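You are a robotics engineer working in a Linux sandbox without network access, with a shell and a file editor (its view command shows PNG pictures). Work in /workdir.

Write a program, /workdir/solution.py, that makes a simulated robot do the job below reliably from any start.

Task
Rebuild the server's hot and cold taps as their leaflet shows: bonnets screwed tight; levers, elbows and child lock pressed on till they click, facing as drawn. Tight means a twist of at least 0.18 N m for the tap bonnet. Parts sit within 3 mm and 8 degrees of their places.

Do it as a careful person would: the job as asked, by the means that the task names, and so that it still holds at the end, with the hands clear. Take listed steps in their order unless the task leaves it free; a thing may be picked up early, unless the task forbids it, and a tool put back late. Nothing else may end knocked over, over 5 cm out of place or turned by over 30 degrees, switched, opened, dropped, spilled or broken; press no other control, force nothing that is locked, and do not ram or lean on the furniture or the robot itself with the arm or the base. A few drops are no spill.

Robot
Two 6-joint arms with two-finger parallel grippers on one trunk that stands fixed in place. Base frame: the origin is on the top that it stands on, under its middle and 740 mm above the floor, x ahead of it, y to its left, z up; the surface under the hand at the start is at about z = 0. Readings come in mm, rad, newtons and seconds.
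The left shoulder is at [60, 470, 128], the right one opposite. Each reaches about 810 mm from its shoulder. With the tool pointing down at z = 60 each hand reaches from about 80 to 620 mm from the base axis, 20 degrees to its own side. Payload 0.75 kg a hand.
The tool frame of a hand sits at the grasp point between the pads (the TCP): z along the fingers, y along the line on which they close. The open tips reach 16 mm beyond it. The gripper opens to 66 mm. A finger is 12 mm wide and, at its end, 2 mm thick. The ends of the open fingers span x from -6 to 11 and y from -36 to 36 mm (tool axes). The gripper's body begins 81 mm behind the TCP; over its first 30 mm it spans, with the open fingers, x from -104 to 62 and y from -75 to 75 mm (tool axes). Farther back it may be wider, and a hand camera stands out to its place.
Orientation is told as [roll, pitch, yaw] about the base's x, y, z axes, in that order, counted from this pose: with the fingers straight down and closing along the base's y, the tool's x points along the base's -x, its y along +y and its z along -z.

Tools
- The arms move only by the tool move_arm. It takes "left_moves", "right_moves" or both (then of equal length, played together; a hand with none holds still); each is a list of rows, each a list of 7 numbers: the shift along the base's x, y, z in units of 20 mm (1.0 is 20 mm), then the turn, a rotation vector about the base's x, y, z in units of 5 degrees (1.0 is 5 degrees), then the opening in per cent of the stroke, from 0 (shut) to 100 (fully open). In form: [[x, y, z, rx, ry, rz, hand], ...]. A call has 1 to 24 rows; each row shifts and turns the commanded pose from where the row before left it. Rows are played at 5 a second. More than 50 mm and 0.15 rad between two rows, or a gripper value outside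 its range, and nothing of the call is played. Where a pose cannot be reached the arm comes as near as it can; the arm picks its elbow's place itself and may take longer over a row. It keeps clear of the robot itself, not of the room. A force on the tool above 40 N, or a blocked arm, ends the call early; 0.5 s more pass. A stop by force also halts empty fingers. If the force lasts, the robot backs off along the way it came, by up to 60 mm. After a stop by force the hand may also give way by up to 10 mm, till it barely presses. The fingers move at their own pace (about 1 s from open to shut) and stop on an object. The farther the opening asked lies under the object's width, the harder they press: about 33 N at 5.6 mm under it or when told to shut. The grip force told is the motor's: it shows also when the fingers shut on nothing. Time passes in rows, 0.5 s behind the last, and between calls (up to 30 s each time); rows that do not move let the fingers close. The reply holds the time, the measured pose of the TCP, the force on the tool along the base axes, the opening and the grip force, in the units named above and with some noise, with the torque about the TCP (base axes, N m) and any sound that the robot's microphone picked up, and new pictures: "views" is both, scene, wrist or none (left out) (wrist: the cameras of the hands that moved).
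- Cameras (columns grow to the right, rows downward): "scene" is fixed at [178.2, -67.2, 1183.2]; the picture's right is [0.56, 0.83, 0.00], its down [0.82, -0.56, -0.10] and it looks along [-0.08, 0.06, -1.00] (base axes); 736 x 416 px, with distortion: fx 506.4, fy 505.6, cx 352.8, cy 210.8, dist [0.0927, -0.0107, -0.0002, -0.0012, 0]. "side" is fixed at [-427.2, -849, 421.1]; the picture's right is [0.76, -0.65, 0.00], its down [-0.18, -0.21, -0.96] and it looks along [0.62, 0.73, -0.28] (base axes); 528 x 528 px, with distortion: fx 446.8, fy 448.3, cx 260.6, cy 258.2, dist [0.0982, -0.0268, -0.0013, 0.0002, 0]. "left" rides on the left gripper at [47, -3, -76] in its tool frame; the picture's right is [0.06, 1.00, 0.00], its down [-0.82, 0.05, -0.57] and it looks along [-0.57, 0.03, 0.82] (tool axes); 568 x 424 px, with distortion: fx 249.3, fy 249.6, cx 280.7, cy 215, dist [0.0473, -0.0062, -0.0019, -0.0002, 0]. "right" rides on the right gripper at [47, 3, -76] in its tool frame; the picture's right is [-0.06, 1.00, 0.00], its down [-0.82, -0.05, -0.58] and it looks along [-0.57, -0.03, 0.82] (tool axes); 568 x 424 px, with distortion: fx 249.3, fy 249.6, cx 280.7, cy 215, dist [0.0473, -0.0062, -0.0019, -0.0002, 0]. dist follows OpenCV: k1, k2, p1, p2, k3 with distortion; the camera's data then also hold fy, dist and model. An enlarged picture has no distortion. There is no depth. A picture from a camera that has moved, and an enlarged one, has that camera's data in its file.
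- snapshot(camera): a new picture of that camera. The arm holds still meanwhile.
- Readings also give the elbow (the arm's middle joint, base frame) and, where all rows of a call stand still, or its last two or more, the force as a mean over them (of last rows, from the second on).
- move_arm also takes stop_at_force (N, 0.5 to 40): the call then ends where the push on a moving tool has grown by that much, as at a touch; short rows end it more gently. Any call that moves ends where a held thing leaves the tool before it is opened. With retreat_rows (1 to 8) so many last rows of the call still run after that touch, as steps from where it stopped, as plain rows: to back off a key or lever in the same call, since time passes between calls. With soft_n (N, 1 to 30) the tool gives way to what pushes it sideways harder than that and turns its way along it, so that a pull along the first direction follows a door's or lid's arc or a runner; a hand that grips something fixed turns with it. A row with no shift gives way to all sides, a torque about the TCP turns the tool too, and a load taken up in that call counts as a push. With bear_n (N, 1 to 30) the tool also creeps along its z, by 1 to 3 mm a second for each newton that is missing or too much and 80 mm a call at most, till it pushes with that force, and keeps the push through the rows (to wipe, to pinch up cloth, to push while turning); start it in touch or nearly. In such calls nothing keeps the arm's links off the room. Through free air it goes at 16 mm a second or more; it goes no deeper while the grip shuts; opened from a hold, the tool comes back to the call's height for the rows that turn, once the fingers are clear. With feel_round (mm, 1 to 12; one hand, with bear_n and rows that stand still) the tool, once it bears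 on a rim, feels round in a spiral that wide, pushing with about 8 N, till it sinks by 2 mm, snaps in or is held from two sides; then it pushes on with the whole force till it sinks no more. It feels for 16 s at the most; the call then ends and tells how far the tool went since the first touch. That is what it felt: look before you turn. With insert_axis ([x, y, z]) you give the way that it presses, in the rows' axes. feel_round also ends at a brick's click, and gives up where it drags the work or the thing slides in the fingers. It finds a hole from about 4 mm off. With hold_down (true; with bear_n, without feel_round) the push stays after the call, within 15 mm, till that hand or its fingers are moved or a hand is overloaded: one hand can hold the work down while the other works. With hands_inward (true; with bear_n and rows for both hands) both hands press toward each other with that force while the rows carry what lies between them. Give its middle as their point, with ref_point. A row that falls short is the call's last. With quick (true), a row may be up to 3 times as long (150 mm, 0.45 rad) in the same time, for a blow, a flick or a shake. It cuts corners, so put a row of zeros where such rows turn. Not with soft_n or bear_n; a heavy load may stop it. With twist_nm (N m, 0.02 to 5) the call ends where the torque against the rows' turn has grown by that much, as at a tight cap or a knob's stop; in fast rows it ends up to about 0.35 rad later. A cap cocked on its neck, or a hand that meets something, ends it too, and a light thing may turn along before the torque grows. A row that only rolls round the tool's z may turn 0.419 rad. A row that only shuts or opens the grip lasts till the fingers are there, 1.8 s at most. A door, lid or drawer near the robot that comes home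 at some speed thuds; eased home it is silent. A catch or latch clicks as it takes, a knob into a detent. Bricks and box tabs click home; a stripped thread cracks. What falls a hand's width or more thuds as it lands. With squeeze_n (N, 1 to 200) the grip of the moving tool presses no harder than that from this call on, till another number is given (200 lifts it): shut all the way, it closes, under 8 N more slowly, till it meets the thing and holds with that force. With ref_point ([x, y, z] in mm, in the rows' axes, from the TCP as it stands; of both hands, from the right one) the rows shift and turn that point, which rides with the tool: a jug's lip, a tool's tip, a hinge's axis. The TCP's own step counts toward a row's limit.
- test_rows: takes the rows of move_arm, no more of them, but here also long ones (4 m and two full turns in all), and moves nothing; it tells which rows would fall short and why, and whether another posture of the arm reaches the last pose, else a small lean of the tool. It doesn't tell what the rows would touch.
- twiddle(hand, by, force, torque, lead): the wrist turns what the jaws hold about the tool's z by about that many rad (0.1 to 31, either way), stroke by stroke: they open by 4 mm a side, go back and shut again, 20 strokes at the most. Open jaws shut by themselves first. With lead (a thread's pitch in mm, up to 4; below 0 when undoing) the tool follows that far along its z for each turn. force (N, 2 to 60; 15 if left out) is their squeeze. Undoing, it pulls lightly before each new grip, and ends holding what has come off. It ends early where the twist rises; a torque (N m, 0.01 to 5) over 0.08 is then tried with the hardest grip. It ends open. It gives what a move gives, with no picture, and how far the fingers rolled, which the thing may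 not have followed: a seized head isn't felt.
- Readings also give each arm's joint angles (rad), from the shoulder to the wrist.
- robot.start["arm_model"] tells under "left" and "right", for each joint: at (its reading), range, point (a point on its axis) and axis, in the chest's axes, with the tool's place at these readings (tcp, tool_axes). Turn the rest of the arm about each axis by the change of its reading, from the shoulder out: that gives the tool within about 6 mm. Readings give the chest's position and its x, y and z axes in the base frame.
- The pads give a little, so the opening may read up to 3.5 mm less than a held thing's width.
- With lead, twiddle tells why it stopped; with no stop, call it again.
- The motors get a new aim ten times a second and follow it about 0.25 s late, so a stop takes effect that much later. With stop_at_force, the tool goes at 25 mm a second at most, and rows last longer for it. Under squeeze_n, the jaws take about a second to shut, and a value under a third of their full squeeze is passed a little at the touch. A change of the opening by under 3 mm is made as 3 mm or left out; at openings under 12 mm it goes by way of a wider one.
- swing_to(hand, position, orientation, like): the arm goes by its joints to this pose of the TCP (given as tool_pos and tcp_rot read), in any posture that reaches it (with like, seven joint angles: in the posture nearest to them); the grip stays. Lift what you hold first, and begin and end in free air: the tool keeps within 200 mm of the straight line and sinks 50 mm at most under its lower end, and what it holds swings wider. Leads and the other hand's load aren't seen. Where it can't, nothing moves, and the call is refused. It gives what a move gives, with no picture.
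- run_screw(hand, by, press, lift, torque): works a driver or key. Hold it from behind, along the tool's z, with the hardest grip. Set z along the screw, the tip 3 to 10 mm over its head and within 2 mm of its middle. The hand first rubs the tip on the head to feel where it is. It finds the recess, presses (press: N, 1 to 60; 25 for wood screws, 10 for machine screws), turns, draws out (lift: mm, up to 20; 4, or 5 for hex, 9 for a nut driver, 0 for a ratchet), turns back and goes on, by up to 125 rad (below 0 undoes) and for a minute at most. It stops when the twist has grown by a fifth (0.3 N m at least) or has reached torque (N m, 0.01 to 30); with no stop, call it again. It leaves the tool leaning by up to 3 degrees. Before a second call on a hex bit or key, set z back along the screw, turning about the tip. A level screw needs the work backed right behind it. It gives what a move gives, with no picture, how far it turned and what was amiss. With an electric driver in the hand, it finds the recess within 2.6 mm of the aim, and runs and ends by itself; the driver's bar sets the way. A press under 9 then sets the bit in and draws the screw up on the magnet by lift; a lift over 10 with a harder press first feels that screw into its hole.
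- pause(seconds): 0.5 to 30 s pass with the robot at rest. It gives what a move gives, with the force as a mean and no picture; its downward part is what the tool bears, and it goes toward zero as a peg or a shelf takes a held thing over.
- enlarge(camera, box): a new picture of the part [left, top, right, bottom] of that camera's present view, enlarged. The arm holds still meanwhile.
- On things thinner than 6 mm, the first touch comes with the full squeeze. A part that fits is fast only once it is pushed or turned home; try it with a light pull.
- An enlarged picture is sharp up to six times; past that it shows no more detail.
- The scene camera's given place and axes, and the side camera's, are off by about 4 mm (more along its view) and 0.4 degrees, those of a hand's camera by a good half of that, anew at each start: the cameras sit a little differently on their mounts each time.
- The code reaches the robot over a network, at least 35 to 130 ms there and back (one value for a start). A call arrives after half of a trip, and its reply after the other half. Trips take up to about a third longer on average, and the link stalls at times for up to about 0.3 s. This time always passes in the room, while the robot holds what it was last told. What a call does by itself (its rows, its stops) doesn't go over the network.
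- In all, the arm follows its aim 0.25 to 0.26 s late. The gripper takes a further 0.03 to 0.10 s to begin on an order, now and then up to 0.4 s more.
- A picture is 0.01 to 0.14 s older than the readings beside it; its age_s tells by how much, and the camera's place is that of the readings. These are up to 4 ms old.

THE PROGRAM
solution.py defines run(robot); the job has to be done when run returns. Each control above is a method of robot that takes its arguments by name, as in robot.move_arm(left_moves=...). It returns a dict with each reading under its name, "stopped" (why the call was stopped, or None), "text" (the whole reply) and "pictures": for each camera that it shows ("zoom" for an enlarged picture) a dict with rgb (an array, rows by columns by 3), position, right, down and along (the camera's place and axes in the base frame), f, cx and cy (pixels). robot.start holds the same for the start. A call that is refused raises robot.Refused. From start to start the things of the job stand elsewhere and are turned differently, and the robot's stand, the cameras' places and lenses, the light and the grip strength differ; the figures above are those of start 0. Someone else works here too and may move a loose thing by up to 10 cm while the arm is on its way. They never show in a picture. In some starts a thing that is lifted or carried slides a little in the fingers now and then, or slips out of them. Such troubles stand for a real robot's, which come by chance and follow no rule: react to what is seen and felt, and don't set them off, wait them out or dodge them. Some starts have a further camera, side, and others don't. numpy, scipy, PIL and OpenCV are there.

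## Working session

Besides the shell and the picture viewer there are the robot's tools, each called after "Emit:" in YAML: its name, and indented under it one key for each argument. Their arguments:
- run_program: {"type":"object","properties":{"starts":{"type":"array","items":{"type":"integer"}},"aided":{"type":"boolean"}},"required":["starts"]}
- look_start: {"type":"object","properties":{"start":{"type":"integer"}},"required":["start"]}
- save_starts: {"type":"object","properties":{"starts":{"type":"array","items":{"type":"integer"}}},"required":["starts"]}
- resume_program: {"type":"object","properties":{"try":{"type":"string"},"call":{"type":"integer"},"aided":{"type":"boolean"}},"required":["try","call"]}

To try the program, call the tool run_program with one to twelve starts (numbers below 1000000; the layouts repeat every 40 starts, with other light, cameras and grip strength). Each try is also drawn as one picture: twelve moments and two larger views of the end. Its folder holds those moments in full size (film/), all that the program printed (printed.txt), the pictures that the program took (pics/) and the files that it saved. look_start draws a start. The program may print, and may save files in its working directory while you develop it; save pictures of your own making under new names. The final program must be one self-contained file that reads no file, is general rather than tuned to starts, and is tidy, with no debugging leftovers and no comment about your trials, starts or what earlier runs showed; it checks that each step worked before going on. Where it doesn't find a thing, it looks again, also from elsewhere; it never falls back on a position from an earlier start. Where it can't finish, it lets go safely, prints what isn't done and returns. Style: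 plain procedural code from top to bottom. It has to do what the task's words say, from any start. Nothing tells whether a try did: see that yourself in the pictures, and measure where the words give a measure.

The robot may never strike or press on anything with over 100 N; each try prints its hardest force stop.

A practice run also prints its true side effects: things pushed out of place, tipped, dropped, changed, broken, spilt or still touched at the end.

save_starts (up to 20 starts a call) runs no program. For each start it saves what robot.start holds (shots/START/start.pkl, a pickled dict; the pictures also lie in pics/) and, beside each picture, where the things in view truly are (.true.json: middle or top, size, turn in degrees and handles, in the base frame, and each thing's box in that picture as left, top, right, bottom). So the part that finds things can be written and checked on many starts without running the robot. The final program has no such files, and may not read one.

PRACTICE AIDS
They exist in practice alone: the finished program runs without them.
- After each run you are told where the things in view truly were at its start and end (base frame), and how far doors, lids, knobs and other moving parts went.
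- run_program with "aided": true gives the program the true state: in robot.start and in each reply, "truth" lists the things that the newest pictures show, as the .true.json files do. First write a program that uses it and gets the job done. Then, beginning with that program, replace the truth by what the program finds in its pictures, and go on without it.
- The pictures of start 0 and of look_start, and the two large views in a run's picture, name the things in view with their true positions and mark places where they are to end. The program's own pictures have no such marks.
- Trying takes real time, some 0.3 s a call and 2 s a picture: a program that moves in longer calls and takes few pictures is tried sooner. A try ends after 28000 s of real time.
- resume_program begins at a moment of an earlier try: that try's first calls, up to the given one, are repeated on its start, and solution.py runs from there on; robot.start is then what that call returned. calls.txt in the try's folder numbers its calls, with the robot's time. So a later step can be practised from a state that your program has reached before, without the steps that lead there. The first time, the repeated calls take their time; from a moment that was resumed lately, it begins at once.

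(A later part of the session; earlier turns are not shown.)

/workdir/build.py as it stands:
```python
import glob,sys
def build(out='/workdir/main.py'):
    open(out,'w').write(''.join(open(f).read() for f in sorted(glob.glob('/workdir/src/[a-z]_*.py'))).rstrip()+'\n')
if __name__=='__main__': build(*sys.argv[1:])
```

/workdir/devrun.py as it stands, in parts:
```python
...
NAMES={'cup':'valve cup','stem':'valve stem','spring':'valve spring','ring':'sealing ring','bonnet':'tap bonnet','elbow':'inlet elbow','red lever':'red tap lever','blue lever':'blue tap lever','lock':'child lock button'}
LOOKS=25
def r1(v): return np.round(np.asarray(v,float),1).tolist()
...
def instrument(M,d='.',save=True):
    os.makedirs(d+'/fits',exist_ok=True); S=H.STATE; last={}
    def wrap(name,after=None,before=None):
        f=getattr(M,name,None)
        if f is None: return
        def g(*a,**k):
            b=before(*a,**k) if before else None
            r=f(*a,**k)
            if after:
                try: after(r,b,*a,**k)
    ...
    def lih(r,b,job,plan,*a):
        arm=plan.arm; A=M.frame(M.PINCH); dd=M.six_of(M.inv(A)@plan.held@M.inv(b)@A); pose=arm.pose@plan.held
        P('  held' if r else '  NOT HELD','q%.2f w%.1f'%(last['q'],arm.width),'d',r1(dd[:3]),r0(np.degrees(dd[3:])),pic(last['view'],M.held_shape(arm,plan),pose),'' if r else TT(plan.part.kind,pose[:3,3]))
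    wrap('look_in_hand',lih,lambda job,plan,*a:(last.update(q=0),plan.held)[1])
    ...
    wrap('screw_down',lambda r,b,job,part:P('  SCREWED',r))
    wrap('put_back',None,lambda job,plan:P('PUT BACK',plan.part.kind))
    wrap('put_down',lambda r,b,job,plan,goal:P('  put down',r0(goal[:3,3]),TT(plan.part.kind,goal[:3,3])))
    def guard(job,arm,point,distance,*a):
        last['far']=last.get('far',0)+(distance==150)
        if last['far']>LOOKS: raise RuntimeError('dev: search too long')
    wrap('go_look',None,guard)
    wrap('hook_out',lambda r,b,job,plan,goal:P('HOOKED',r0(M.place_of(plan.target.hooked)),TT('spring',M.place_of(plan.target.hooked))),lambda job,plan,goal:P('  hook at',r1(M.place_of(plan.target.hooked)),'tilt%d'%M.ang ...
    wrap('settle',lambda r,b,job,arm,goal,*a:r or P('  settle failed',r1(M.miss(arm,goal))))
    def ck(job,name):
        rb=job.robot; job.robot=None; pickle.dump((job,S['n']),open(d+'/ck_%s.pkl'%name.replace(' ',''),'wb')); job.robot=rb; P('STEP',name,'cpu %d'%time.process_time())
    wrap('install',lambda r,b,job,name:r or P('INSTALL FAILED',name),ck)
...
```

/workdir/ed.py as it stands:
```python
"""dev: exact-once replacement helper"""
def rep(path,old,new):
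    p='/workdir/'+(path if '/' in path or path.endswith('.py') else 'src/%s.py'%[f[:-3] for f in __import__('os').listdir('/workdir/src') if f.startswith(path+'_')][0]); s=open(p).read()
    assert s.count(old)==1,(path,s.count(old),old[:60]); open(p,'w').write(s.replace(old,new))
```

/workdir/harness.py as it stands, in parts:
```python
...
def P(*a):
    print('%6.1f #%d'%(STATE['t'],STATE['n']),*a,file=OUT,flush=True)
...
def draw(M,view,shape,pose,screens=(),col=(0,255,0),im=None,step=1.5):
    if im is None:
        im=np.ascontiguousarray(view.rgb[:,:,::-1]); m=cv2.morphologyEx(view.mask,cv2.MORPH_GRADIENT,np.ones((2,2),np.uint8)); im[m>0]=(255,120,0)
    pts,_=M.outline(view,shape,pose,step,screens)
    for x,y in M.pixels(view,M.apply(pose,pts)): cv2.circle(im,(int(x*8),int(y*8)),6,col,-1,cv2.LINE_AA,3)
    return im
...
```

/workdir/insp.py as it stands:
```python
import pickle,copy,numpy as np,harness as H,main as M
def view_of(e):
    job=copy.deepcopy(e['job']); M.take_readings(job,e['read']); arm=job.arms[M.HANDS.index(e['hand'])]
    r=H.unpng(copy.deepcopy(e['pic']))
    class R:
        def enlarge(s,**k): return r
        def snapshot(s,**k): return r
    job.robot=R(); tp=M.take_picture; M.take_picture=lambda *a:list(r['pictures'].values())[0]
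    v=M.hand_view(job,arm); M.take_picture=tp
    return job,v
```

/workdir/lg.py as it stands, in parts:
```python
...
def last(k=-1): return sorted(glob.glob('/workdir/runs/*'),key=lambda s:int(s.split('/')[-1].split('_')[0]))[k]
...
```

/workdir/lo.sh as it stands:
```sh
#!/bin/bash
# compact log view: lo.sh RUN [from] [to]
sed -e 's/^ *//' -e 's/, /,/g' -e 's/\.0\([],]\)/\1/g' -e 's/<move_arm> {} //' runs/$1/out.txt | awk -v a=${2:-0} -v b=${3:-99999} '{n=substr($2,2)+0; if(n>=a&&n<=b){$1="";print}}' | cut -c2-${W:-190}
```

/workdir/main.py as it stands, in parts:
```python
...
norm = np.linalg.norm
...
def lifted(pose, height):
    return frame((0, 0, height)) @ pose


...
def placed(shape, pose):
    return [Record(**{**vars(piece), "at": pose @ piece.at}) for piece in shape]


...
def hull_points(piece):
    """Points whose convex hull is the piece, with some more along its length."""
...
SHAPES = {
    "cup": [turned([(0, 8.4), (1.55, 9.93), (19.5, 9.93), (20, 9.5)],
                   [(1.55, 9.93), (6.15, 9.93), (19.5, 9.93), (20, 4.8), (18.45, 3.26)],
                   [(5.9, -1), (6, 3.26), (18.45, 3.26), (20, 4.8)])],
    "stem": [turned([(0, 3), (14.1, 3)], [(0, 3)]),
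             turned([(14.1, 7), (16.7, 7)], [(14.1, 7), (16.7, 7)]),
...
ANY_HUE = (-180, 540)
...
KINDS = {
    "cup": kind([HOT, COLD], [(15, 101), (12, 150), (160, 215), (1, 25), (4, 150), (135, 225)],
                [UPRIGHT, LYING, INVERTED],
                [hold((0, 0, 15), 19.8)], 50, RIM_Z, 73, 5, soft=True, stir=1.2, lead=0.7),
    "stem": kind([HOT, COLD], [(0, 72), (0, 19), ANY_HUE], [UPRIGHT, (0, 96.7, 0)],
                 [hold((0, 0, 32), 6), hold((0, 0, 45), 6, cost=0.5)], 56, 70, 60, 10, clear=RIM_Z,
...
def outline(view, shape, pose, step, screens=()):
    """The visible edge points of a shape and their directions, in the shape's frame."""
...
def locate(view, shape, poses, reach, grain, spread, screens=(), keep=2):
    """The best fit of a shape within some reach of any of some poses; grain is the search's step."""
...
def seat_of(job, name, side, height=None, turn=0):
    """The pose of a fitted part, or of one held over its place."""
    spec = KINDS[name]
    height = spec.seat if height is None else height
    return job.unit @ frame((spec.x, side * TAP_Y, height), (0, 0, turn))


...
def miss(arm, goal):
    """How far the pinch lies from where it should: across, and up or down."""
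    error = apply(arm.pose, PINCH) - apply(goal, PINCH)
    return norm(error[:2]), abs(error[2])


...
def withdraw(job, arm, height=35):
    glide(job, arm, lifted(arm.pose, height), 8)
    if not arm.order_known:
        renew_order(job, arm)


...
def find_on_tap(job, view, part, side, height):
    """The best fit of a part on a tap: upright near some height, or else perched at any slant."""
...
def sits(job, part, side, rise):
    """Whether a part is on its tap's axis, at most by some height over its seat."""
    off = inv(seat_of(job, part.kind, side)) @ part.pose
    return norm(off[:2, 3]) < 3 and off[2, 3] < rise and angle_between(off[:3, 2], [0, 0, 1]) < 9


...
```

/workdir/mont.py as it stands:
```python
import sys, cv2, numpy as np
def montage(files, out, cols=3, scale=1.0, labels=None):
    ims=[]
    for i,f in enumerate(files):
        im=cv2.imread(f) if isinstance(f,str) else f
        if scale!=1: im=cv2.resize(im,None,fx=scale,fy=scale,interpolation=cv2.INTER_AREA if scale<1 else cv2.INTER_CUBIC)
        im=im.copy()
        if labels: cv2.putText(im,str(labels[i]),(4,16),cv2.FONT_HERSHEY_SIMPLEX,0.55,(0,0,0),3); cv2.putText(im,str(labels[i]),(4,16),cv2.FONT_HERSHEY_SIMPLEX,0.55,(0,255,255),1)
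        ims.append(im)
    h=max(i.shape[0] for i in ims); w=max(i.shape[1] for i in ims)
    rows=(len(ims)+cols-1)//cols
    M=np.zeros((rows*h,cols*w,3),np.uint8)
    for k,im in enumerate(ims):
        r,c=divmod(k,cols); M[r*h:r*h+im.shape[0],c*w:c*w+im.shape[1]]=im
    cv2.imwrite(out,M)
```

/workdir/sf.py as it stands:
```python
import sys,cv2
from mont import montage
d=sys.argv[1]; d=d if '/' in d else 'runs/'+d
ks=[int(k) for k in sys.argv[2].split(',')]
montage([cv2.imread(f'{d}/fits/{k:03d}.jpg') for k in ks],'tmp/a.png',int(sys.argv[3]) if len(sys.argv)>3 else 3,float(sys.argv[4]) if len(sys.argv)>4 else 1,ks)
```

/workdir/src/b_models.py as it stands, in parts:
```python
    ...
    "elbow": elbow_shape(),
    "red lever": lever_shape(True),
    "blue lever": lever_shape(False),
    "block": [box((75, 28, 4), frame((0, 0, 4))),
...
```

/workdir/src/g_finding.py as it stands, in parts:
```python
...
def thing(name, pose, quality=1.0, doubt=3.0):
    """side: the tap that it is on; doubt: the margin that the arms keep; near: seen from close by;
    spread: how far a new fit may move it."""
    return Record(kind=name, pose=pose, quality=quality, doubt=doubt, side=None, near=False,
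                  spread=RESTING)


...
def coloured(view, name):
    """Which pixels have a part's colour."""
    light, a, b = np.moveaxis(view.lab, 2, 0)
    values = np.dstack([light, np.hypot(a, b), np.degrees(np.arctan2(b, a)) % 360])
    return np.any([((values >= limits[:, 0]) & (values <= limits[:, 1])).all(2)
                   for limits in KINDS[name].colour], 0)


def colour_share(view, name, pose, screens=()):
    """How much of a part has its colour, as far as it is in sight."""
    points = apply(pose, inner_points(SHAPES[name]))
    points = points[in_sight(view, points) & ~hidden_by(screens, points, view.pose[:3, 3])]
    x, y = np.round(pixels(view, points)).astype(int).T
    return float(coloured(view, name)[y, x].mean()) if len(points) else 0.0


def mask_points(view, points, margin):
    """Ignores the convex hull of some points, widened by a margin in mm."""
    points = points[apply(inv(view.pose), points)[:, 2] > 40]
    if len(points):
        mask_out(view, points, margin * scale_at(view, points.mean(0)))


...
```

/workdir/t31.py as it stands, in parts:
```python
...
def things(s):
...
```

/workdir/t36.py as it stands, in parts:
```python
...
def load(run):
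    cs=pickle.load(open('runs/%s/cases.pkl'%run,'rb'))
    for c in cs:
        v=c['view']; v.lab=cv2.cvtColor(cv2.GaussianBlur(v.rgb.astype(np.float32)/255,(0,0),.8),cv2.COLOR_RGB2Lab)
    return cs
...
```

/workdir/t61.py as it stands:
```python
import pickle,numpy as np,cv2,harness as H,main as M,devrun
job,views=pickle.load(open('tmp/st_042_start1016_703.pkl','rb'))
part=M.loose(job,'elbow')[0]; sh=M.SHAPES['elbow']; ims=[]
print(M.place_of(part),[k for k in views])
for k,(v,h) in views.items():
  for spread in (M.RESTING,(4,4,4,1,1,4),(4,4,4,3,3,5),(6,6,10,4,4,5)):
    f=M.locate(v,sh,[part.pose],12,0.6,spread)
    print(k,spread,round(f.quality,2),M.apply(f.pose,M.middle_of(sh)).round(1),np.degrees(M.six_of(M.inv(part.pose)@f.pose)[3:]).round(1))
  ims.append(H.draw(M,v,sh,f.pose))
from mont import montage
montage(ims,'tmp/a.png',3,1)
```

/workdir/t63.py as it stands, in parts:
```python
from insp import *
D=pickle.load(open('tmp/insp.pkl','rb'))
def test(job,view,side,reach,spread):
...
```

```bash
cd /workdir && cat > tmp/e.py <<'E'
from ed import rep
rep('k','''    spread = (0.4, 0.4, 2, 1.5, 1.5, 1) if spec.round else (1, 1, 2, 3, 3, 5)
    found = locate(view, shape, poses, 0, 0.6, spread, screens, keep=3)
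    if found.quality < 0.7:
''','''    spread = (0.4, 0.4, 2, 1.5, 1.5, 1) if spec.round else (1, 1, 2, 3, 3, 5)
    if part.kind == "spring":
        found = locate(view, shape, poses, 1.5, 0.6, (1, 1, 1, 4, 4, 1), screens, keep=3)
        found.quality -= 0.17 * (found.quality < 0.65)
        return found
    found = locate(view, shape, poses, 0, 0.6, spread, screens, keep=3)
    if found.quality < 0.7:
''')
rep('k','''reach / 100, 0.7 if part.kind == "spring" else 0.55):''','''reach / 100, 0.55):''')
E
PYTHONPATH=. python tmp/e.py && python build.py; cat > t64.py <<'E'
from insp import *
import re,sys
D=pickle.load(open('tmp/insp.pkl','rb'))
order=list(M.KINDS)
def test(e,kind):
    job,view=view_of(e); side=e['side']; spec=M.KINDS[kind]
    job.things=[t for t in job.things if t.side]
    for k in order[:order.index(kind)]:
        if side in M.KINDS[k].sides and not any(t.kind==k and t.side==side for t in job.things):
            t=M.thing(k,M.seat_of(job,k,side)); t.side=side; job.things.append(t)
    part=M.thing(kind,M.seat_of(job,kind,side)); h=spec.seat+(3 if kind=='bonnet' else 1 if spec.top else 0)
    f=M.find_on_tap(job,view,part,side,h); part.pose=f.pose
    return '%.2f%s'%(f.quality,'' if M.sits(job,part,side,8) else 'p')
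for kind,neg in (('cup',None),('stem','cup'),('spring','stem'),('ring','spring'),('bonnet','ring'),('red lever','bonnet'),('blue lever','bonnet'),('lock','red lever'),('elbow','bonnet')):
    if len(sys.argv)>1 and kind not in sys.argv: continue
    pos=[e for e in D if e['kind']==kind][-36:]
    print(kind,'POS',' '.join(sorted(test(e,kind) for e in pos)),flush=True)
    if neg: print(kind,'NEG',' '.join(sorted(test(e,kind) for e in [e for e in D if e['kind']==neg and e['side'] in M.KINDS[kind].sides][-16:])),flush=True)
E
timeout 550 python t64.py > tmp/t64.out 2>&1 & python t61.py; wait; cat tmp/t64.out
```

```text
[440.65 338.18   9.81] [694, 700, 703]
694 (4, 4, 0.8, 0.6, 0.6, 4) 0.4 [437.3 341.2  10. ] [0.1 1.6 0.1]
694 (4, 4, 4, 1, 1, 4) 0.41 [437.4 341.1  11.6] [-0.1  1.4  0.3]
694 (4, 4, 4, 3, 3, 5) 0.42 [437.3 340.9  12.3] [-2.4  0.7  0.6]
694 (6, 6, 10, 4, 4, 5) 0.42 [437.4 340.8  12.8] [-2.7  0.7  0.5]
700 (4, 4, 0.8, 0.6, 0.6, 4) 0.8 [441.  338.2   7.5] [ 0.  -0.3 -0.3]
700 (4, 4, 4, 1, 1, 4) 0.84 [441.3 338.4   6. ] [-1.1 -0.2 -0. ]
700 (4, 4, 4, 3, 3, 5) 0.84 [441.3 338.4   5.9] [-1.3 -0.3  0. ]
700 (6, 6, 10, 4, 4, 5) 0.84 [441.3 338.4   5.9] [-1.3 -0.3  0. ]
703 (4, 4, 0.8, 0.6, 0.6, 4) 0.3 [447.9 343.4   9.4] [-0.2 -2.1 -0.1]
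703 (4, 4, 4, 1, 1, 4) 0.86 [442.3 339.2   2.8] [ 0.  -0.5  0.1]
703 (4, 4, 4, 3, 3, 5) 0.86 [442.3 339.2   2.9] [ 0.  -0.5  0.1]
703 (6, 6, 10, 4, 4, 5) 0.86 [442.3 339.2   2.8] [ 0.  -0.4  0.1]
cup POS -0.13 0.32p 0.48 0.57 0.61 0.62p 0.63 0.64 0.64 0.64p 0.65 0.65 0.66 0.68 0.68 0.69 0.70 0.70 0.70 0.71 0.71 0.72 0.72 0.72 0.73 0.73 0.73 0.73 0.73 0.73 0.74 0.78 0.81
stem POS 0.16 0.71 0.74 0.74 0.75 0.75 0.75 0.77 0.77 0.77 0.78 0.79 0.79 0.79 0.80 0.82 0.82 0.82 0.82 0.83 0.84 0.84 0.84 0.85 0.85 0.86 0.87 0.88 0.90
stem NEG -0.03 -0.10 0.14 0.15 0.15 0.16 0.17 0.18 0.19 0.20 0.20 0.20 0.22 0.22 0.23 0.58p
spring POS 0.24 0.25 0.28 0.28 0.31 0.68 0.69 0.71 0.73 0.73 0.76 0.76 0.77 0.77 0.77 0.77 0.78 0.79 0.79 0.79 0.79 0.80 0.80 0.80 0.81 0.81 0.81 0.82 0.82 0.82 0.82 0.83 0.84
spring NEG 0.12 0.18p 0.22 0.24 0.25 0.27p 0.27p 0.28 0.28p 0.29p 0.30 0.31 0.31 0.33 0.33p 0.36p
ring POS 0.21 0.64p 0.68 0.70 0.70 0.70 0.70p 0.72 0.72 0.74 0.74p 0.75 0.75 0.76 0.77 0.77 0.78 0.78 0.78 0.78p 0.79 0.79 0.79p 0.80p 0.80p 0.80p 0.81p 0.81p 0.82 0.82 0.84 0.88
ring NEG 0.08 0.11 0.12 0.19 0.21 0.23 0.25 0.30 0.30 0.32 0.39 0.40 0.40 0.42 0.43 0.43
bonnet POS 0.69 0.73 0.73 0.74 0.74 0.74 0.75 0.75 0.75 0.75 0.76 0.76 0.76 0.76 0.76 0.77 0.77 0.78 0.78 0.79 0.79 0.79 0.80 0.80 0.80 0.80 0.81 0.81 0.82 0.82 0.83 0.83 0.83 0.84 0.86 0.86
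bonnet NEG -0.01 -0.04 0.00 0.03 0.07 0.08 0.10 0.10 0.27 0.28 0.31 0.31 0.32p 0.33 0.34 0.35p
red lever POS 0.81 0.82 0.86 0.86 0.86 0.87 0.87 0.87 0.87 0.87 0.89 0.89 0.90 0.90 0.90 0.91 0.91 0.91 0.92
red lever NEG -0.14 -0.16 -0.16 -0.16 -0.17 -0.17 -0.17 -0.17 -0.18 -0.18 -0.19 -0.19 -0.20 -0.20 -0.20 -0.21
blue lever POS 0.65 0.86 0.87 0.89 0.89 0.89 0.89 0.90 0.90 0.91 0.91 0.92 0.92 0.94 0.94 0.94
blue lever NEG -0.13 -0.13 -0.16 -0.16 -0.17 -0.17 -0.17 -0.17 -0.18 -0.18 -0.18 -0.18 -0.18 -0.20 -0.20 -0.20
lock POS -0.16 0.33p 0.77 0.80 0.81 0.81 0.82 0.82 0.84 0.84 0.85 0.92
lock NEG -0.00 -0.00 -0.02 -0.04 -0.07 -0.08 -0.11 -0.11 -0.12 0.01 0.03 0.27p 0.28p 0.31p 0.32p 0.32p
elbow POS -0.08p -0.16 0.75 0.77 0.80 0.80 0.81 0.81 0.81 0.81 0.82 0.82 0.82 0.82 0.82 0.82 0.82p 0.83 0.83 0.83 0.83 0.83 0.83 0.84 0.84 0.84 0.84 0.84 0.84 0.84 0.85 0.85 0.85 0.85 0.85 0.87
elbow NEG -0.08 -0.13 -0.13 -0.14 -0.14 -0.14 -0.14 -0.15 -0.18 -0.28 0.02 0.02 0.29p 0.32p 0.33p 0.49p
```

```bash
cd /workdir && cat > t65.py <<'E'
exec(open('t64.py').read().split('for kind,neg')[0])
loc=M.locate; ims=[]
def l(view,shape,poses,*a,**k):
    f=loc(view,shape,poses,*a,**k); L.append((f.quality,M.colour_share(view,kind,f.pose,a[3]),H.draw(M,view,shape,f.pose,a[3]))); return f
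M.locate=l
for kind in ('cup','lock','elbow'):
  for e in [e for e in D if e['kind']==kind][-36:]:
    L=[]; r=test(e,kind)
    if float(r.rstrip('p'))<0.6: print(e['run'],e['n'],kind,r,e['true'],[(round(a,2),round(b,2)) for a,b,_ in L]); ims.append(L[0][2])
from mont import montage
montage(ims,'tmp/a.png',4,.8)
E
python t65.py
```

```text
038_start12 94 cup 0.48 TRUE [242, 38] z[50, 70] yaw-58 tilt0 [(0.48, 0.92), (0.6, 0.7)]
042_start1016 78 cup 0.32p TRUE [241, 138] z[50, 70] yaw-155 tilt0 [(0.23, 0.0), (0.6, 0.0)]
042_start1022 68 cup 0.57 TRUE [292, 42] z[50, 70] yaw-9 tilt0 [(0.57, 0.77), (0.59, 0.52)]
042_start1022 123 cup -0.13 TRUE [292, 42] z[50, 70] yaw-9 tilt0 [(0.15, 0.0), (0.53, 0.0)]
035_start1 745 lock -0.16 TRUE [192, -377] z[0, 14] yaw14 tilt0 [(0.12, 0.0), (0.45, 0.0)]
035_start1 840 lock 0.33p TRUE [192, -377] z[0, 14] yaw14 tilt0 [(0.17, 0.0), (0.61, 0.0)]
042_start1010 661 elbow -0.08p TRUE [364, -108] z[64, 92] yaw-90 tilt0 [(0.2, 0.0), (0.43, 0.07)]
042_start1010 668 elbow -0.16 TRUE [364, -108] z[64, 92] yaw-90 tilt0 [(0.12, 0.0), (0.41, 0.0)]
```

View /workdir/tmp/a.png

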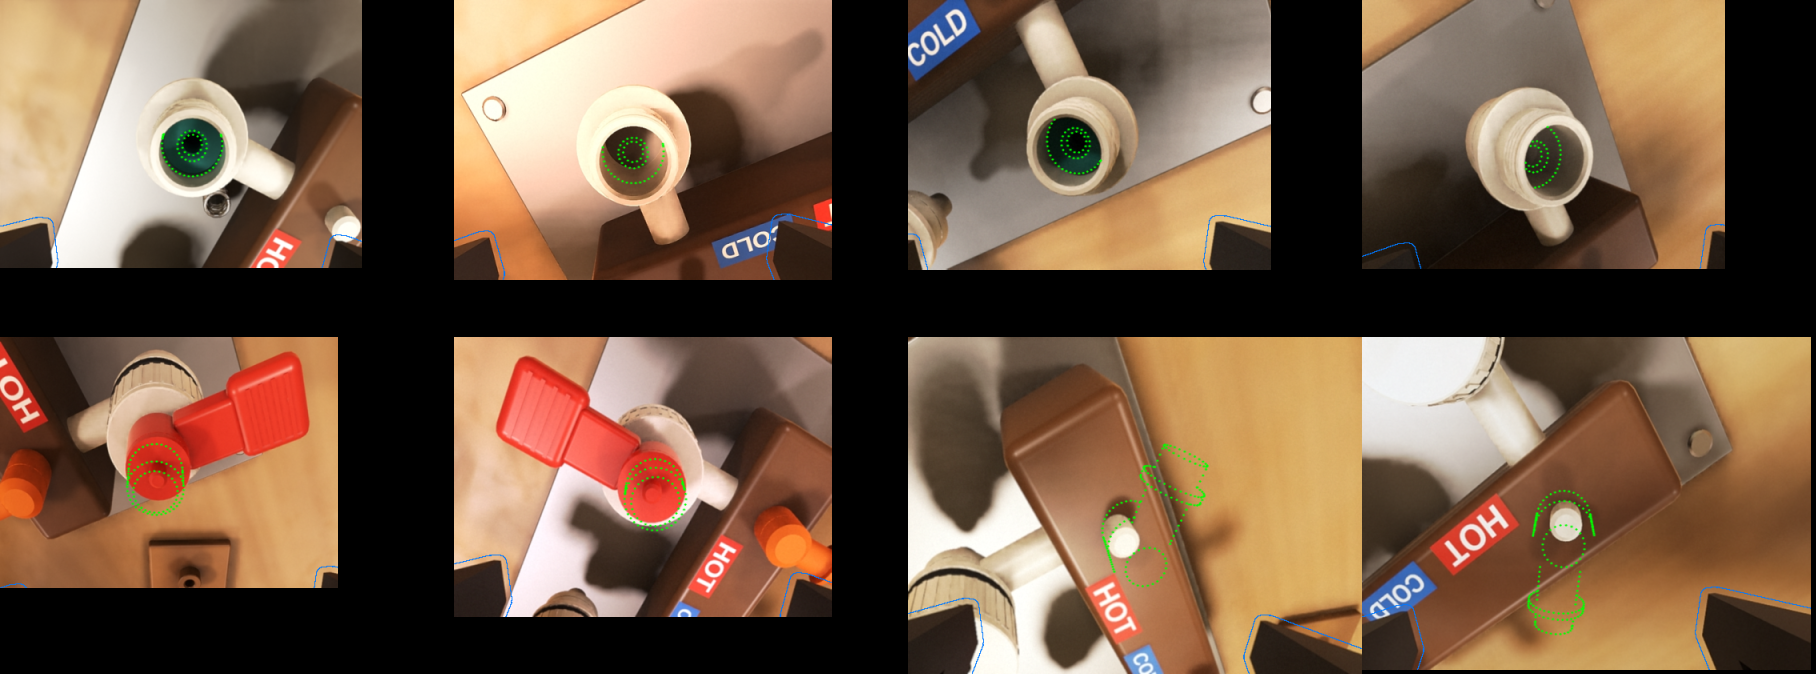

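```bash
cd /workdir && cat > tmp/e.py <<'E'
from ed import rep
rep('k','''    if found is None or found.quality < 0.42:
''','''    if found is None or found.quality < (0.6 if KINDS[part.kind].grey else 0.45):
''')
rep('k','''        found = locate(view, shape, poses, 1.5, 0.6, (1, 1, 1, 4, 4, 1), screens, keep=3)
        found.quality -= 0.17 * (found.quality < 0.65)
        return found
    found = locate(view, shape, poses, 0, 0.6, spread, screens, keep=3)
''','''        return locate(view, shape, poses, 1.5, 0.6, (1, 1, 1, 4, 4, 1), screens, keep=3)
    found = locate(view, shape, poses, 0, 0.6, spread, screens, keep=3)
    if colour_share(view, part.kind, found.pose, screens) > 0.6 and (
            colour_outside(view, part.kind, found.pose) < 0.1):
        found.quality = max(found.quality, 0.7)
''')
rep('b','''                 cant=np.eye(4), opens=8, top=None)''','''                 cant=np.eye(4), opens=8, top=None, grey=ANY_HUE in colour)''')
rep('g','''def mask_robot(job, view):''','''def colour_outside(view, name, pose):
    """The share of the pixels of a part's colour that lie outside its outline."""
    covered = Record(**{**vars(view), "mask": view.mask.copy()})
    for piece in placed(SHAPES[name], pose):
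        mask_points(covered, hull_points(piece), 1)
    right = coloured(view, name)
    return np.sum(right & (covered.mask == 0)) / (np.sum(right & (view.mask == 0)) + 1)


def mask_robot(job, view):''')
rep('j','''    found = locate(view, shape, [part.pose], reach, 0.6, part.spread, screens)
''','''    found = locate(view, shape, [part.pose], reach, 0.6, part.spread, screens)
    if found.quality < 0.7:
        poses = [lifted(part.pose, height) for height in (-7, -3.5, 3.5, 7)]
        other = locate(view, shape, poses, reach, 0.6, np.maximum(part.spread, (0, 0, 2.5, 1, 1, 0)),
                       screens, keep=4)
        found = other if other.quality > found.quality + 0.12 else found
''')
E
PYTHONPATH=. python tmp/e.py && python build.py; python t64.py cup; W=170 ./lo.sh 042_start1010 625 770 | grep -v "look True\|play"; W=170 ./lo.sh 042_start1016 172 245 | grep -v "held q"
```

```text
cup POS -0.13 0.32p 0.62p 0.64p 0.70 0.70 0.70 0.70 0.70 0.70 0.70 0.70 0.70 0.70 0.70 0.70 0.70 0.70 0.70 0.71 0.71 0.72 0.72 0.72 0.73 0.73 0.73 0.73 0.73 0.73 0.74 0.78 0.81
#625 held q0.79 w31.1 d [-0.3,0,0.8] [0,0,0] pic118
#631 put down [105,108,0] TRUE [104,98] z[0,28] yaw150 tilt0
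#633 closer elbow[100,100,15] q1.00 -> ['elbow[100,99,15] q0.70n'] pic119
#633 == elbow[100,99,15] q0.70n side 1 left cost 0.6 0.2 sort [0,-8,0] q [-1.4,0.2,2.1,-0.1,0.8,0.8]
#640 grip w16.0 f3.8 miss [0.3,0]
#643 held q0.58 w14.0 d [-0.3,0.1,0.5] [1,0,0] pic122
#645 held q0.49 w15.7 d [4.6,-0.6,-6.4] [-1,3,-1] pic123
#647 held q0.55 w17.1 d [-0.2,-0.2,1] [1,1,-1] pic124
#654 stopped in row 20 (left hand): the held thing left the tool [cmd=meas]
#654 lowered False us q0.75 [-0.4,0.1,-0.8] from [1.8,-0.5,2.1] to [-0.3,0.9,-9] dF [1,-4,-8] w16.5 lean 11
#661 INSPECT elbow 1 False q0.70 col0.00 [-0.8,1.1,-6.8] tilt0 turn0 us q0.65 [0.9,0.1,1.1] pic125 TRUE [364,-108] z[64,92] yaw-90 tilt0
#668 INSPECT elbow 1 False q1.00 col0.00 [-0,0,0] tilt0 turn0 us q0.63 [-0.4,0.2,-0.4] pic126 TRUE [364,-108] z[64,92] yaw-90 tilt0
#681 SEARCHED ['elbow'] missing [] ['elbow[498,-18,10] q0.90 up-0.0']
#684 closer elbow[498,-18,10] q0.90 up-0.0 -> ['elbow[496,-17,10] q0.93 up-0.0n'] pic127
#684 == elbow[496,-17,10] q0.93 up-0.0n side None left cost 26.2 9.2 sort [2,158,-20] q [-1,1,0.8,0.5,1,-1.7]
#695 grip w26.0 f7.8 miss [1.1,0.1]
#698 held q0.62 w24.9 d [-0.1,-0.1,0.1] [2,1,-1] pic130
#701 held q0.61 w24.9 d [-0.1,-0.1,0.3] [0,0,0] pic131
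#705 put down [35,-170,11] TRUE [27,-163] z[-3,19] yaw90 tilt90
#710 closer elbow[20,-160,10] q1.00 up0.0 -> ['elbow[20,-162,9] q1.07 up-0.0n'] pic132
#710 == elbow[20,-162,9] q1.07 up-0.0n side None right cost 11.4 6.0 sort [1,45,0] q [2.1,0.4,2,-0.6,1.4,2.4]
#718 grip w35.0 f7.1 miss [0.5,0.2]
#721 held q0.76 w31.1 d [-0.6,-0.3,1.9] [1,0,0] pic135
#723 held q0.79 w31.1 d [-0.2,-0,0.4] [0,0,0] pic136
#728 put down [25,-168,0] TRUE [27,-159] z[0,28] yaw30 tilt0
#730 closer elbow[20,-160,15] q1.00 -> ['elbow[21,-158,15] q0.94n'] pic137
#730 == elbow[21,-158,15] q0.94n side 1 right cost 0.3 0.1 sort [0,0,0] q [1.7,0.1,2.2,-0,0.9,-0.4]
#737 grip w15.7 f7.9 miss [0.1,0.7]
#740 held q0.76 w14.6 d [-0.2,0.1,0.7] [0,0,0] pic140
#742 held q0.79 w14.3 d [0.2,-0,0.6] [0,2,3] pic141
#744 held q0.60 w17.1 d [0.3,-0.3,-0.7] [0,0,-1] pic142
#751 lowered True us q0.71 [-0.8,0,-0.6] from [-0.4,-0.8,-1.4] to [-1.1,-0.4,-2.3] dF [1,3,12] w17.1 lean 2
#755 INSPECT elbow 1 True q0.81 col0.97 [-0.7,-0.7,2.3] tilt0 turn-1 us q0.71 [-0.6,0.4,-0.8] pic143 TRUE [364,-13] z[65,93] yaw-92 tilt0
#764 settle failed [2.4,0.2]
#765 down on elbow right h32.0 roll0 False us q0.68 [-0.6,-0.1,-1.5]
#765 PRESSED elbow False
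#767 INSPECT elbow 1 True q0.82 col0.97 [-0.5,-0.7,2.1] tilt0 turn-1 us q0.72 [-0.3,0.7,0.1] pic144 TRUE [364,-13] z[65,93] yaw-92 tilt0
#173 INSPECT stem -1 True q0.79 col1.00 [0.2,0,0] tilt0 turn0 us q0.84 [1.3,-0.7,0.5] pic33 TRUE [242,42] z[56,108] yaw17 tilt0
#173 STEP spring cpu 77
#177 closer spring[107,-130,7] q0.86 -> ['spring[249,477,7] q0.76','spring[110,-129,7] q0.75n'] pic34
#177 == spring[110,-129,7] q0.75n side -1 right cost 0.5 0.3 sort [0,-8,0] q [1.4,0.1,2.2,-0,0.7,0.1]
#179 look False q0.57 col0.17 d [0,0,0] pic35
#180 MOVE FAILED
#182 closer spring[110,-129,7] q0.75 -> ['spring[249,477,7] q0.76','spring[109,-131,7] q0.88n'] pic36
#182 == spring[109,-131,7] q0.88n side -1 right cost 0.5 0.2 sort [0,-8,0] q [1.4,0.1,2.2,-0,0.7,0.1]
#184 look False q0.62 col0.15 d [0,0,0] pic37
#185 MOVE FAILED
#187 closer spring[109,-131,7] q0.88 -> ['spring[249,477,7] q0.76'] pic38
#190 closer spring[249,477,7] q0.76 -> ['spring[240,481,7] q0.84n'] pic39
#190 == spring[240,481,7] q0.84n side -1 left cost 0.6 0.3 sort [0,8,0] q [0.1,-0.2,2.6,0,0.9,0]
#192 look True q0.62 col0.83 d [-0.3,-0.7,-0.3] pic40
#194 look True q0.55 col0.73 d [-0.5,-0.5,-0] pic41
#196 grip w12.6 f8.5 miss [0.6,1]
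#210 lowered True us q0.76 [1.1,-0.8,0.5] from [0.1,0.2,-1.1] to [0.3,-1,1.6] dF [-3,11,3] w12.6 lean 5
#214 INSPECT spring -1 True q0.82 col0.89 [-0,-0.8,1.3] tilt0 turn0 us q0.83 [1.2,-0.6,0.6] pic45 TRUE [242,41] z[73,89] yaw-96 tilt0
#220 INSPECT spring 1 False q1.00 col1.00 [0,0,0] tilt0 turn0 us q0.86 [-0.6,-0.6,-0.3] pic46 TRUE [242,41] z[73,89] yaw-96 tilt0
#241 closer spring[107,-130,7] q0.50 -> ['spring[109,-131,7] q0.70n'] pic47
#241 SEARCHED ['spring'] missing [] ['spring[109,-131,7] q0.70n']
#241 == spring[109,-131,7] q0.70n side 1 left cost 0.9 0.5 sort [0,-15,0] q [-1.5,0.8,1,-0,1,0.1]
#245 look True q0.73 col0.75 d [2.2,-5.6,0.5] pic48
```

```bash
cd /workdir && python sf.py 042_start1010 120,121,122,123,124 5 0.75; cp tmp/a.png tmp/b.png; python sf.py 042_start1016 34,35,37,38 4 0.8; python -c "
import cv2,numpy as np
a=cv2.imread('tmp/b.png');b=cv2.imread('tmp/a.png');w=max(a.shape[1],b.shape[1])
cv2.imwrite('tmp/a.png',np.vstack([np.pad(x,((0,0),(0,w-x.shape[1]),(0,0))) for x in (a,b)]))"; grep -h "grip w" -A4 runs/042*/out.txt | grep -B1 -A3 "grip w1[5-8]" | grep -v "^--" | head -0; for r in runs/042*; do awk '/STEP elbow/,/STEP red/' $r/out.txt | grep "grip w1[0-9]\|held q.* w1[0-9]\|lowered" | awk '{if($3=="grip")printf "\n%s %s:",$4,$5; else if($3=="held")printf " %s %s",$4,$5; else printf " | %s",$4}'; done
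```

```text
w15.2 f5.8: q0.84 w14.9 q0.61 w15.5 q0.68 w17.5 | True
w16.2 f7.9: q0.80 w14.9 q0.58 w15.8 q0.56 w17.2 | True
w15.7 f7.2: q0.64 w13.9 q0.73 w13.9 q0.69 w13.9 | True
w15.4 f6.1: q0.87 w15.1 q0.84 w15.1 q0.64 w17.4 | True
w14.6 f4.6: q0.83 w14.6 q0.55 w15.0 q0.55 w17.1 | True
w14.8 f9.9: q0.61 w14.2 q0.69 w14.4 q0.70 w17.5 | True
w14.0 f6.5: q0.63 w13.7 q0.65 w13.7 q0.49 w17.1 | True
w16.0 f3.8: q0.58 w14.0 q0.49 w15.7 q0.55 w17.1 | False
w15.7 f7.9: q0.76 w14.6 q0.79 w14.3 q0.60 w17.1 | True
w15.1 f5.3: q0.84 w14.8 q0.49 w15.5 q0.54 w16.9 | True
w14.8 f7.9: q0.65 w14.0 q0.58 w14.8 q0.57 w17.3 | True
w13.6 f6.6: q0.55 w13.6 q0.55 w14.3 q0.47 w17.0 | True
```

View /workdir/tmp/a.png

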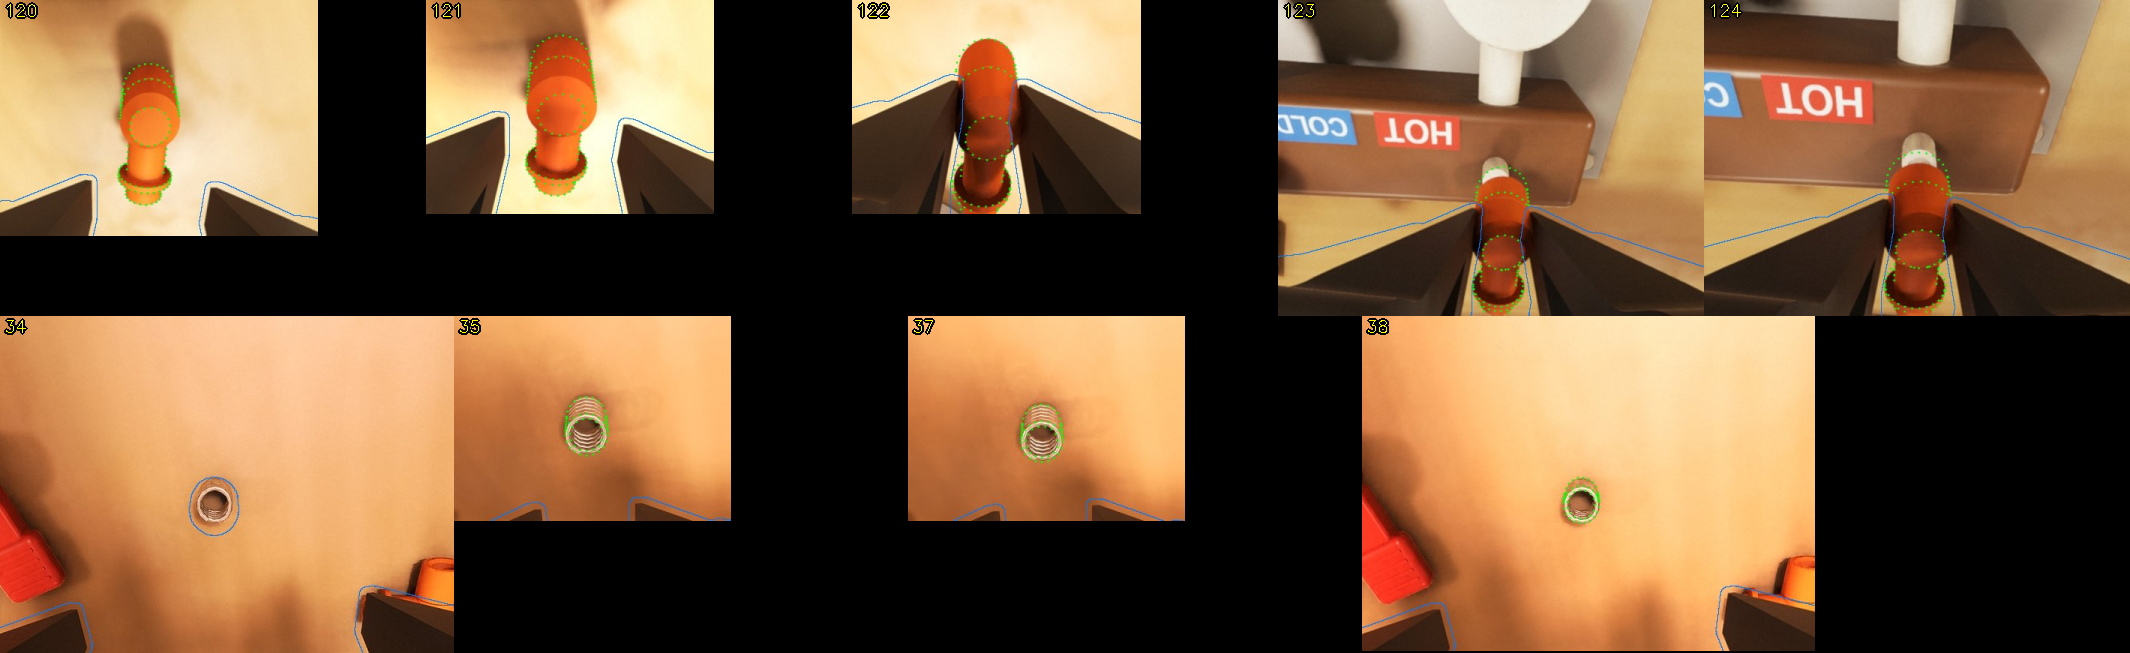

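```bash
cd /workdir && cat > tmp/e.py <<'E'
from ed import rep
rep('g','''    """Which pixels have a part's colour."""
    light, a, b = np.moveaxis(view.lab, 2, 0)
    values = np.dstack([light, np.hypot(a, b), np.degrees(np.arctan2(b, a)) % 360])
''','''    """Which pixels have a part's colour; grey takes on some of a picture's strong tint."""
    light, a, b = np.moveaxis(view.lab, 2, 0)
    tint = max(np.median(np.hypot(a, b)[::8, ::8]) / 38, 1) if KINDS[name].grey else 1
    values = np.dstack([light, np.hypot(a, b) / tint, np.degrees(np.arctan2(b, a)) % 360])
''')
rep('j','''> 0.2 else 0.65):''','''> 0.2 else 0.55):''')
rep('j','''            part.near = False
            withdraw(job, arm, 15)
''','''            job.failed_grips.append((plan.start, 2))
            part.near = False
            withdraw(job, arm, 15)
''')
rep('j','''        trials, merit = [], found.quality + 0.08
''','''        trials, merit = [], max(found.quality + 0.08, 0.42)
''')
rep('j','''            if other.quality - 0.2 * norm(moved[3:]) > merit:
                found, merit = other, other.quality - 0.2 * norm(moved[3:])
''','''            worth = other.quality - 0.2 * norm(moved[3:]) - 0.012 * norm(moved[:3])
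            if worth > merit:
                found, merit = other, worth
''')
E
PYTHONPATH=. python tmp/e.py && python build.py; python - <<'E'
s=open('/workdir/devrun.py').read()
s=s.replace("""        P('  held' if r else""","""        v=last['view']; pickle.dump(dict(n=S['n'],kind=plan.part.kind,way=plan.way,pose=arm.pose,width=arm.width,before=b,after=plan.held,ok=bool(r),png=H.cv2.imencode('.png',v.rgb)[1],mask=H.cv2.imencode('.png',v.mask)[1],f=v.f,centre=v.centre,cam=v.pose),HELD); HELD.flush()
        P('  held' if r else""").replace("S=H.STATE; last={}","S=H.STATE; last={}; HELD=open(d+'/held.pkl','wb')").replace("LOOKS=25","LOOKS=45")
s=s.replace("""    wrap('settle',lambda r,b,job,arm,goal,*a:r or P('  settle failed',r1(M.miss(arm,goal))))""","""    wrap('settle',lambda r,b,job,arm,goal,*a:r or P('  settle failed',r1(M.miss(arm,goal)),r1(arm.q),job.reply[arm.hand+'_ft_force']))""")
open('/workdir/devrun.py','w').write(s)
E
W=170 ./lo.sh 042_start1005 715 830 | grep -v "look True\|play"
```

```text
#715 down on elbow right h32.0 roll0 True us q0.77 [-0,0.2,0.2]
#717 heard: snap
#718 PRESSED elbow True
#720 INSPECT elbow -1 True q0.82 col0.97 [-0.3,-0.2,0.4] tilt0 turn0 us q0.73 [0.4,0.2,-0.6] pic120 TRUE [364,-58] z[64,92] yaw-90 tilt0
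#720 STEP red lever cpu 127
#722 closer red lever[77,-174,13] q0.92 -> ['red lever[76,-174,14] q1.06n'] pic121
#722 == red lever[76,-174,14] q1.06n side 1 right cost 0.8 0.5 sort [0,-8,0] q [1.5,0.1,2.3,0.2,0.8,-1.1]
#728 grip w20.9 f12.1 miss [0.7,0.8]
#731 held q0.84 w20.9 d [-0.4,0.1,-0] [0,0,0] pic124
#733 held q0.90 w20.9 d [0,0,-0] [0,0,0] pic125
#735 held q0.88 w20.9 d [-0,0,0] [0,0,0] pic126
#741 settle failed [1.7,6.9]
#742 lowered True us q0.80 [-0.3,0.4,0.1] from [1,1.4,6.9] to [-0.8,-0.4,-3.1] dF [15,33,6] w20.9 lean 7
#746 INSPECT red lever 1 True q0.89 col1.00 [0.1,0.2,1.5] tilt6 turn4 us q0.74 [0,0.1,0.4] pic127 TRUE [271,36] z[92,124] yaw-86 tilt6
#755 down on red lever left h10.5 roll66 True us q0.81 [-0.1,-0.5,-0.1]
#761 INSPECT red lever 1 True q0.80 col1.00 [0.1,-0.2,-0.4] tilt4 turn-4 us q0.75 [-0.3,-0.3,-0.3] pic128 TRUE [271,39] z[92,124] yaw-94 tilt6
#769 down on red lever left h8.6 roll58 True us q0.78 [-0.1,-0.5,0.2]
#776 INSPECT red lever 1 True q0.87 col0.99 [0.4,-0.2,-0.4] tilt5 turn0 us q0.75 [-0.2,-0.3,0.4] pic129 TRUE [271,38] z[92,124] yaw-91 tilt6
#781 down on red lever left h22.8 roll0 True us q0.75 [-0.1,-0.2,0.2]
#783 heard: snap
#784 PRESSED red lever True
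#786 INSPECT red lever 1 True q0.82 col0.96 [0.1,-0.6,-2.7] tilt1 turn0 us q0.71 [-0.4,-0,0.4] pic130 TRUE [271,38] z[95,121] yaw-90 tilt0
#786 STEP blue lever cpu 134
#788 closer blue lever[190,105,9] q0.92 -> ['blue lever[189,106,9] q1.12n'] pic131
#788 == blue lever[189,106,9] q1.12n side -1 left cost 1.0 0.4 sort [0,-15,0] q [-1.2,0.2,2.1,0.1,0.6,-0.1]
#799 grip w21.5 f9.0 miss [1.7,0.5]
#802 held q0.81 w20.9 d [0.3,0.2,0.1] [1,0,2] pic134
#804 held q0.86 w20.9 d [0.1,0,-0] [0,0,0] pic135
#806 held q0.84 w20.9 d [-0.1,-0,0.1] [0,0,0] pic136
#813 lowered True us q0.72 [-0.6,0,-1.2] from [-0.4,0.5,-0.7] to [1,-0.7,-0.6] dF [2,-9,4] w20.9 lean 14
#817 INSPECT blue lever -1 True q0.86 col1.00 [0.6,-0.5,1.3] tilt6 turn-27 us q0.71 [-0.5,-0.2,-0.5] pic137 TRUE [273,-48] z[92,117] yaw-117 tilt6
#826 down on blue lever right h10.3 roll-87 True us q0.78 [0,0.5,0.4]
#829 twist -87..-59 lag -0.002 w21.5 [0.16,-0.16,-0.04] [0.1,0.2,-0]
```

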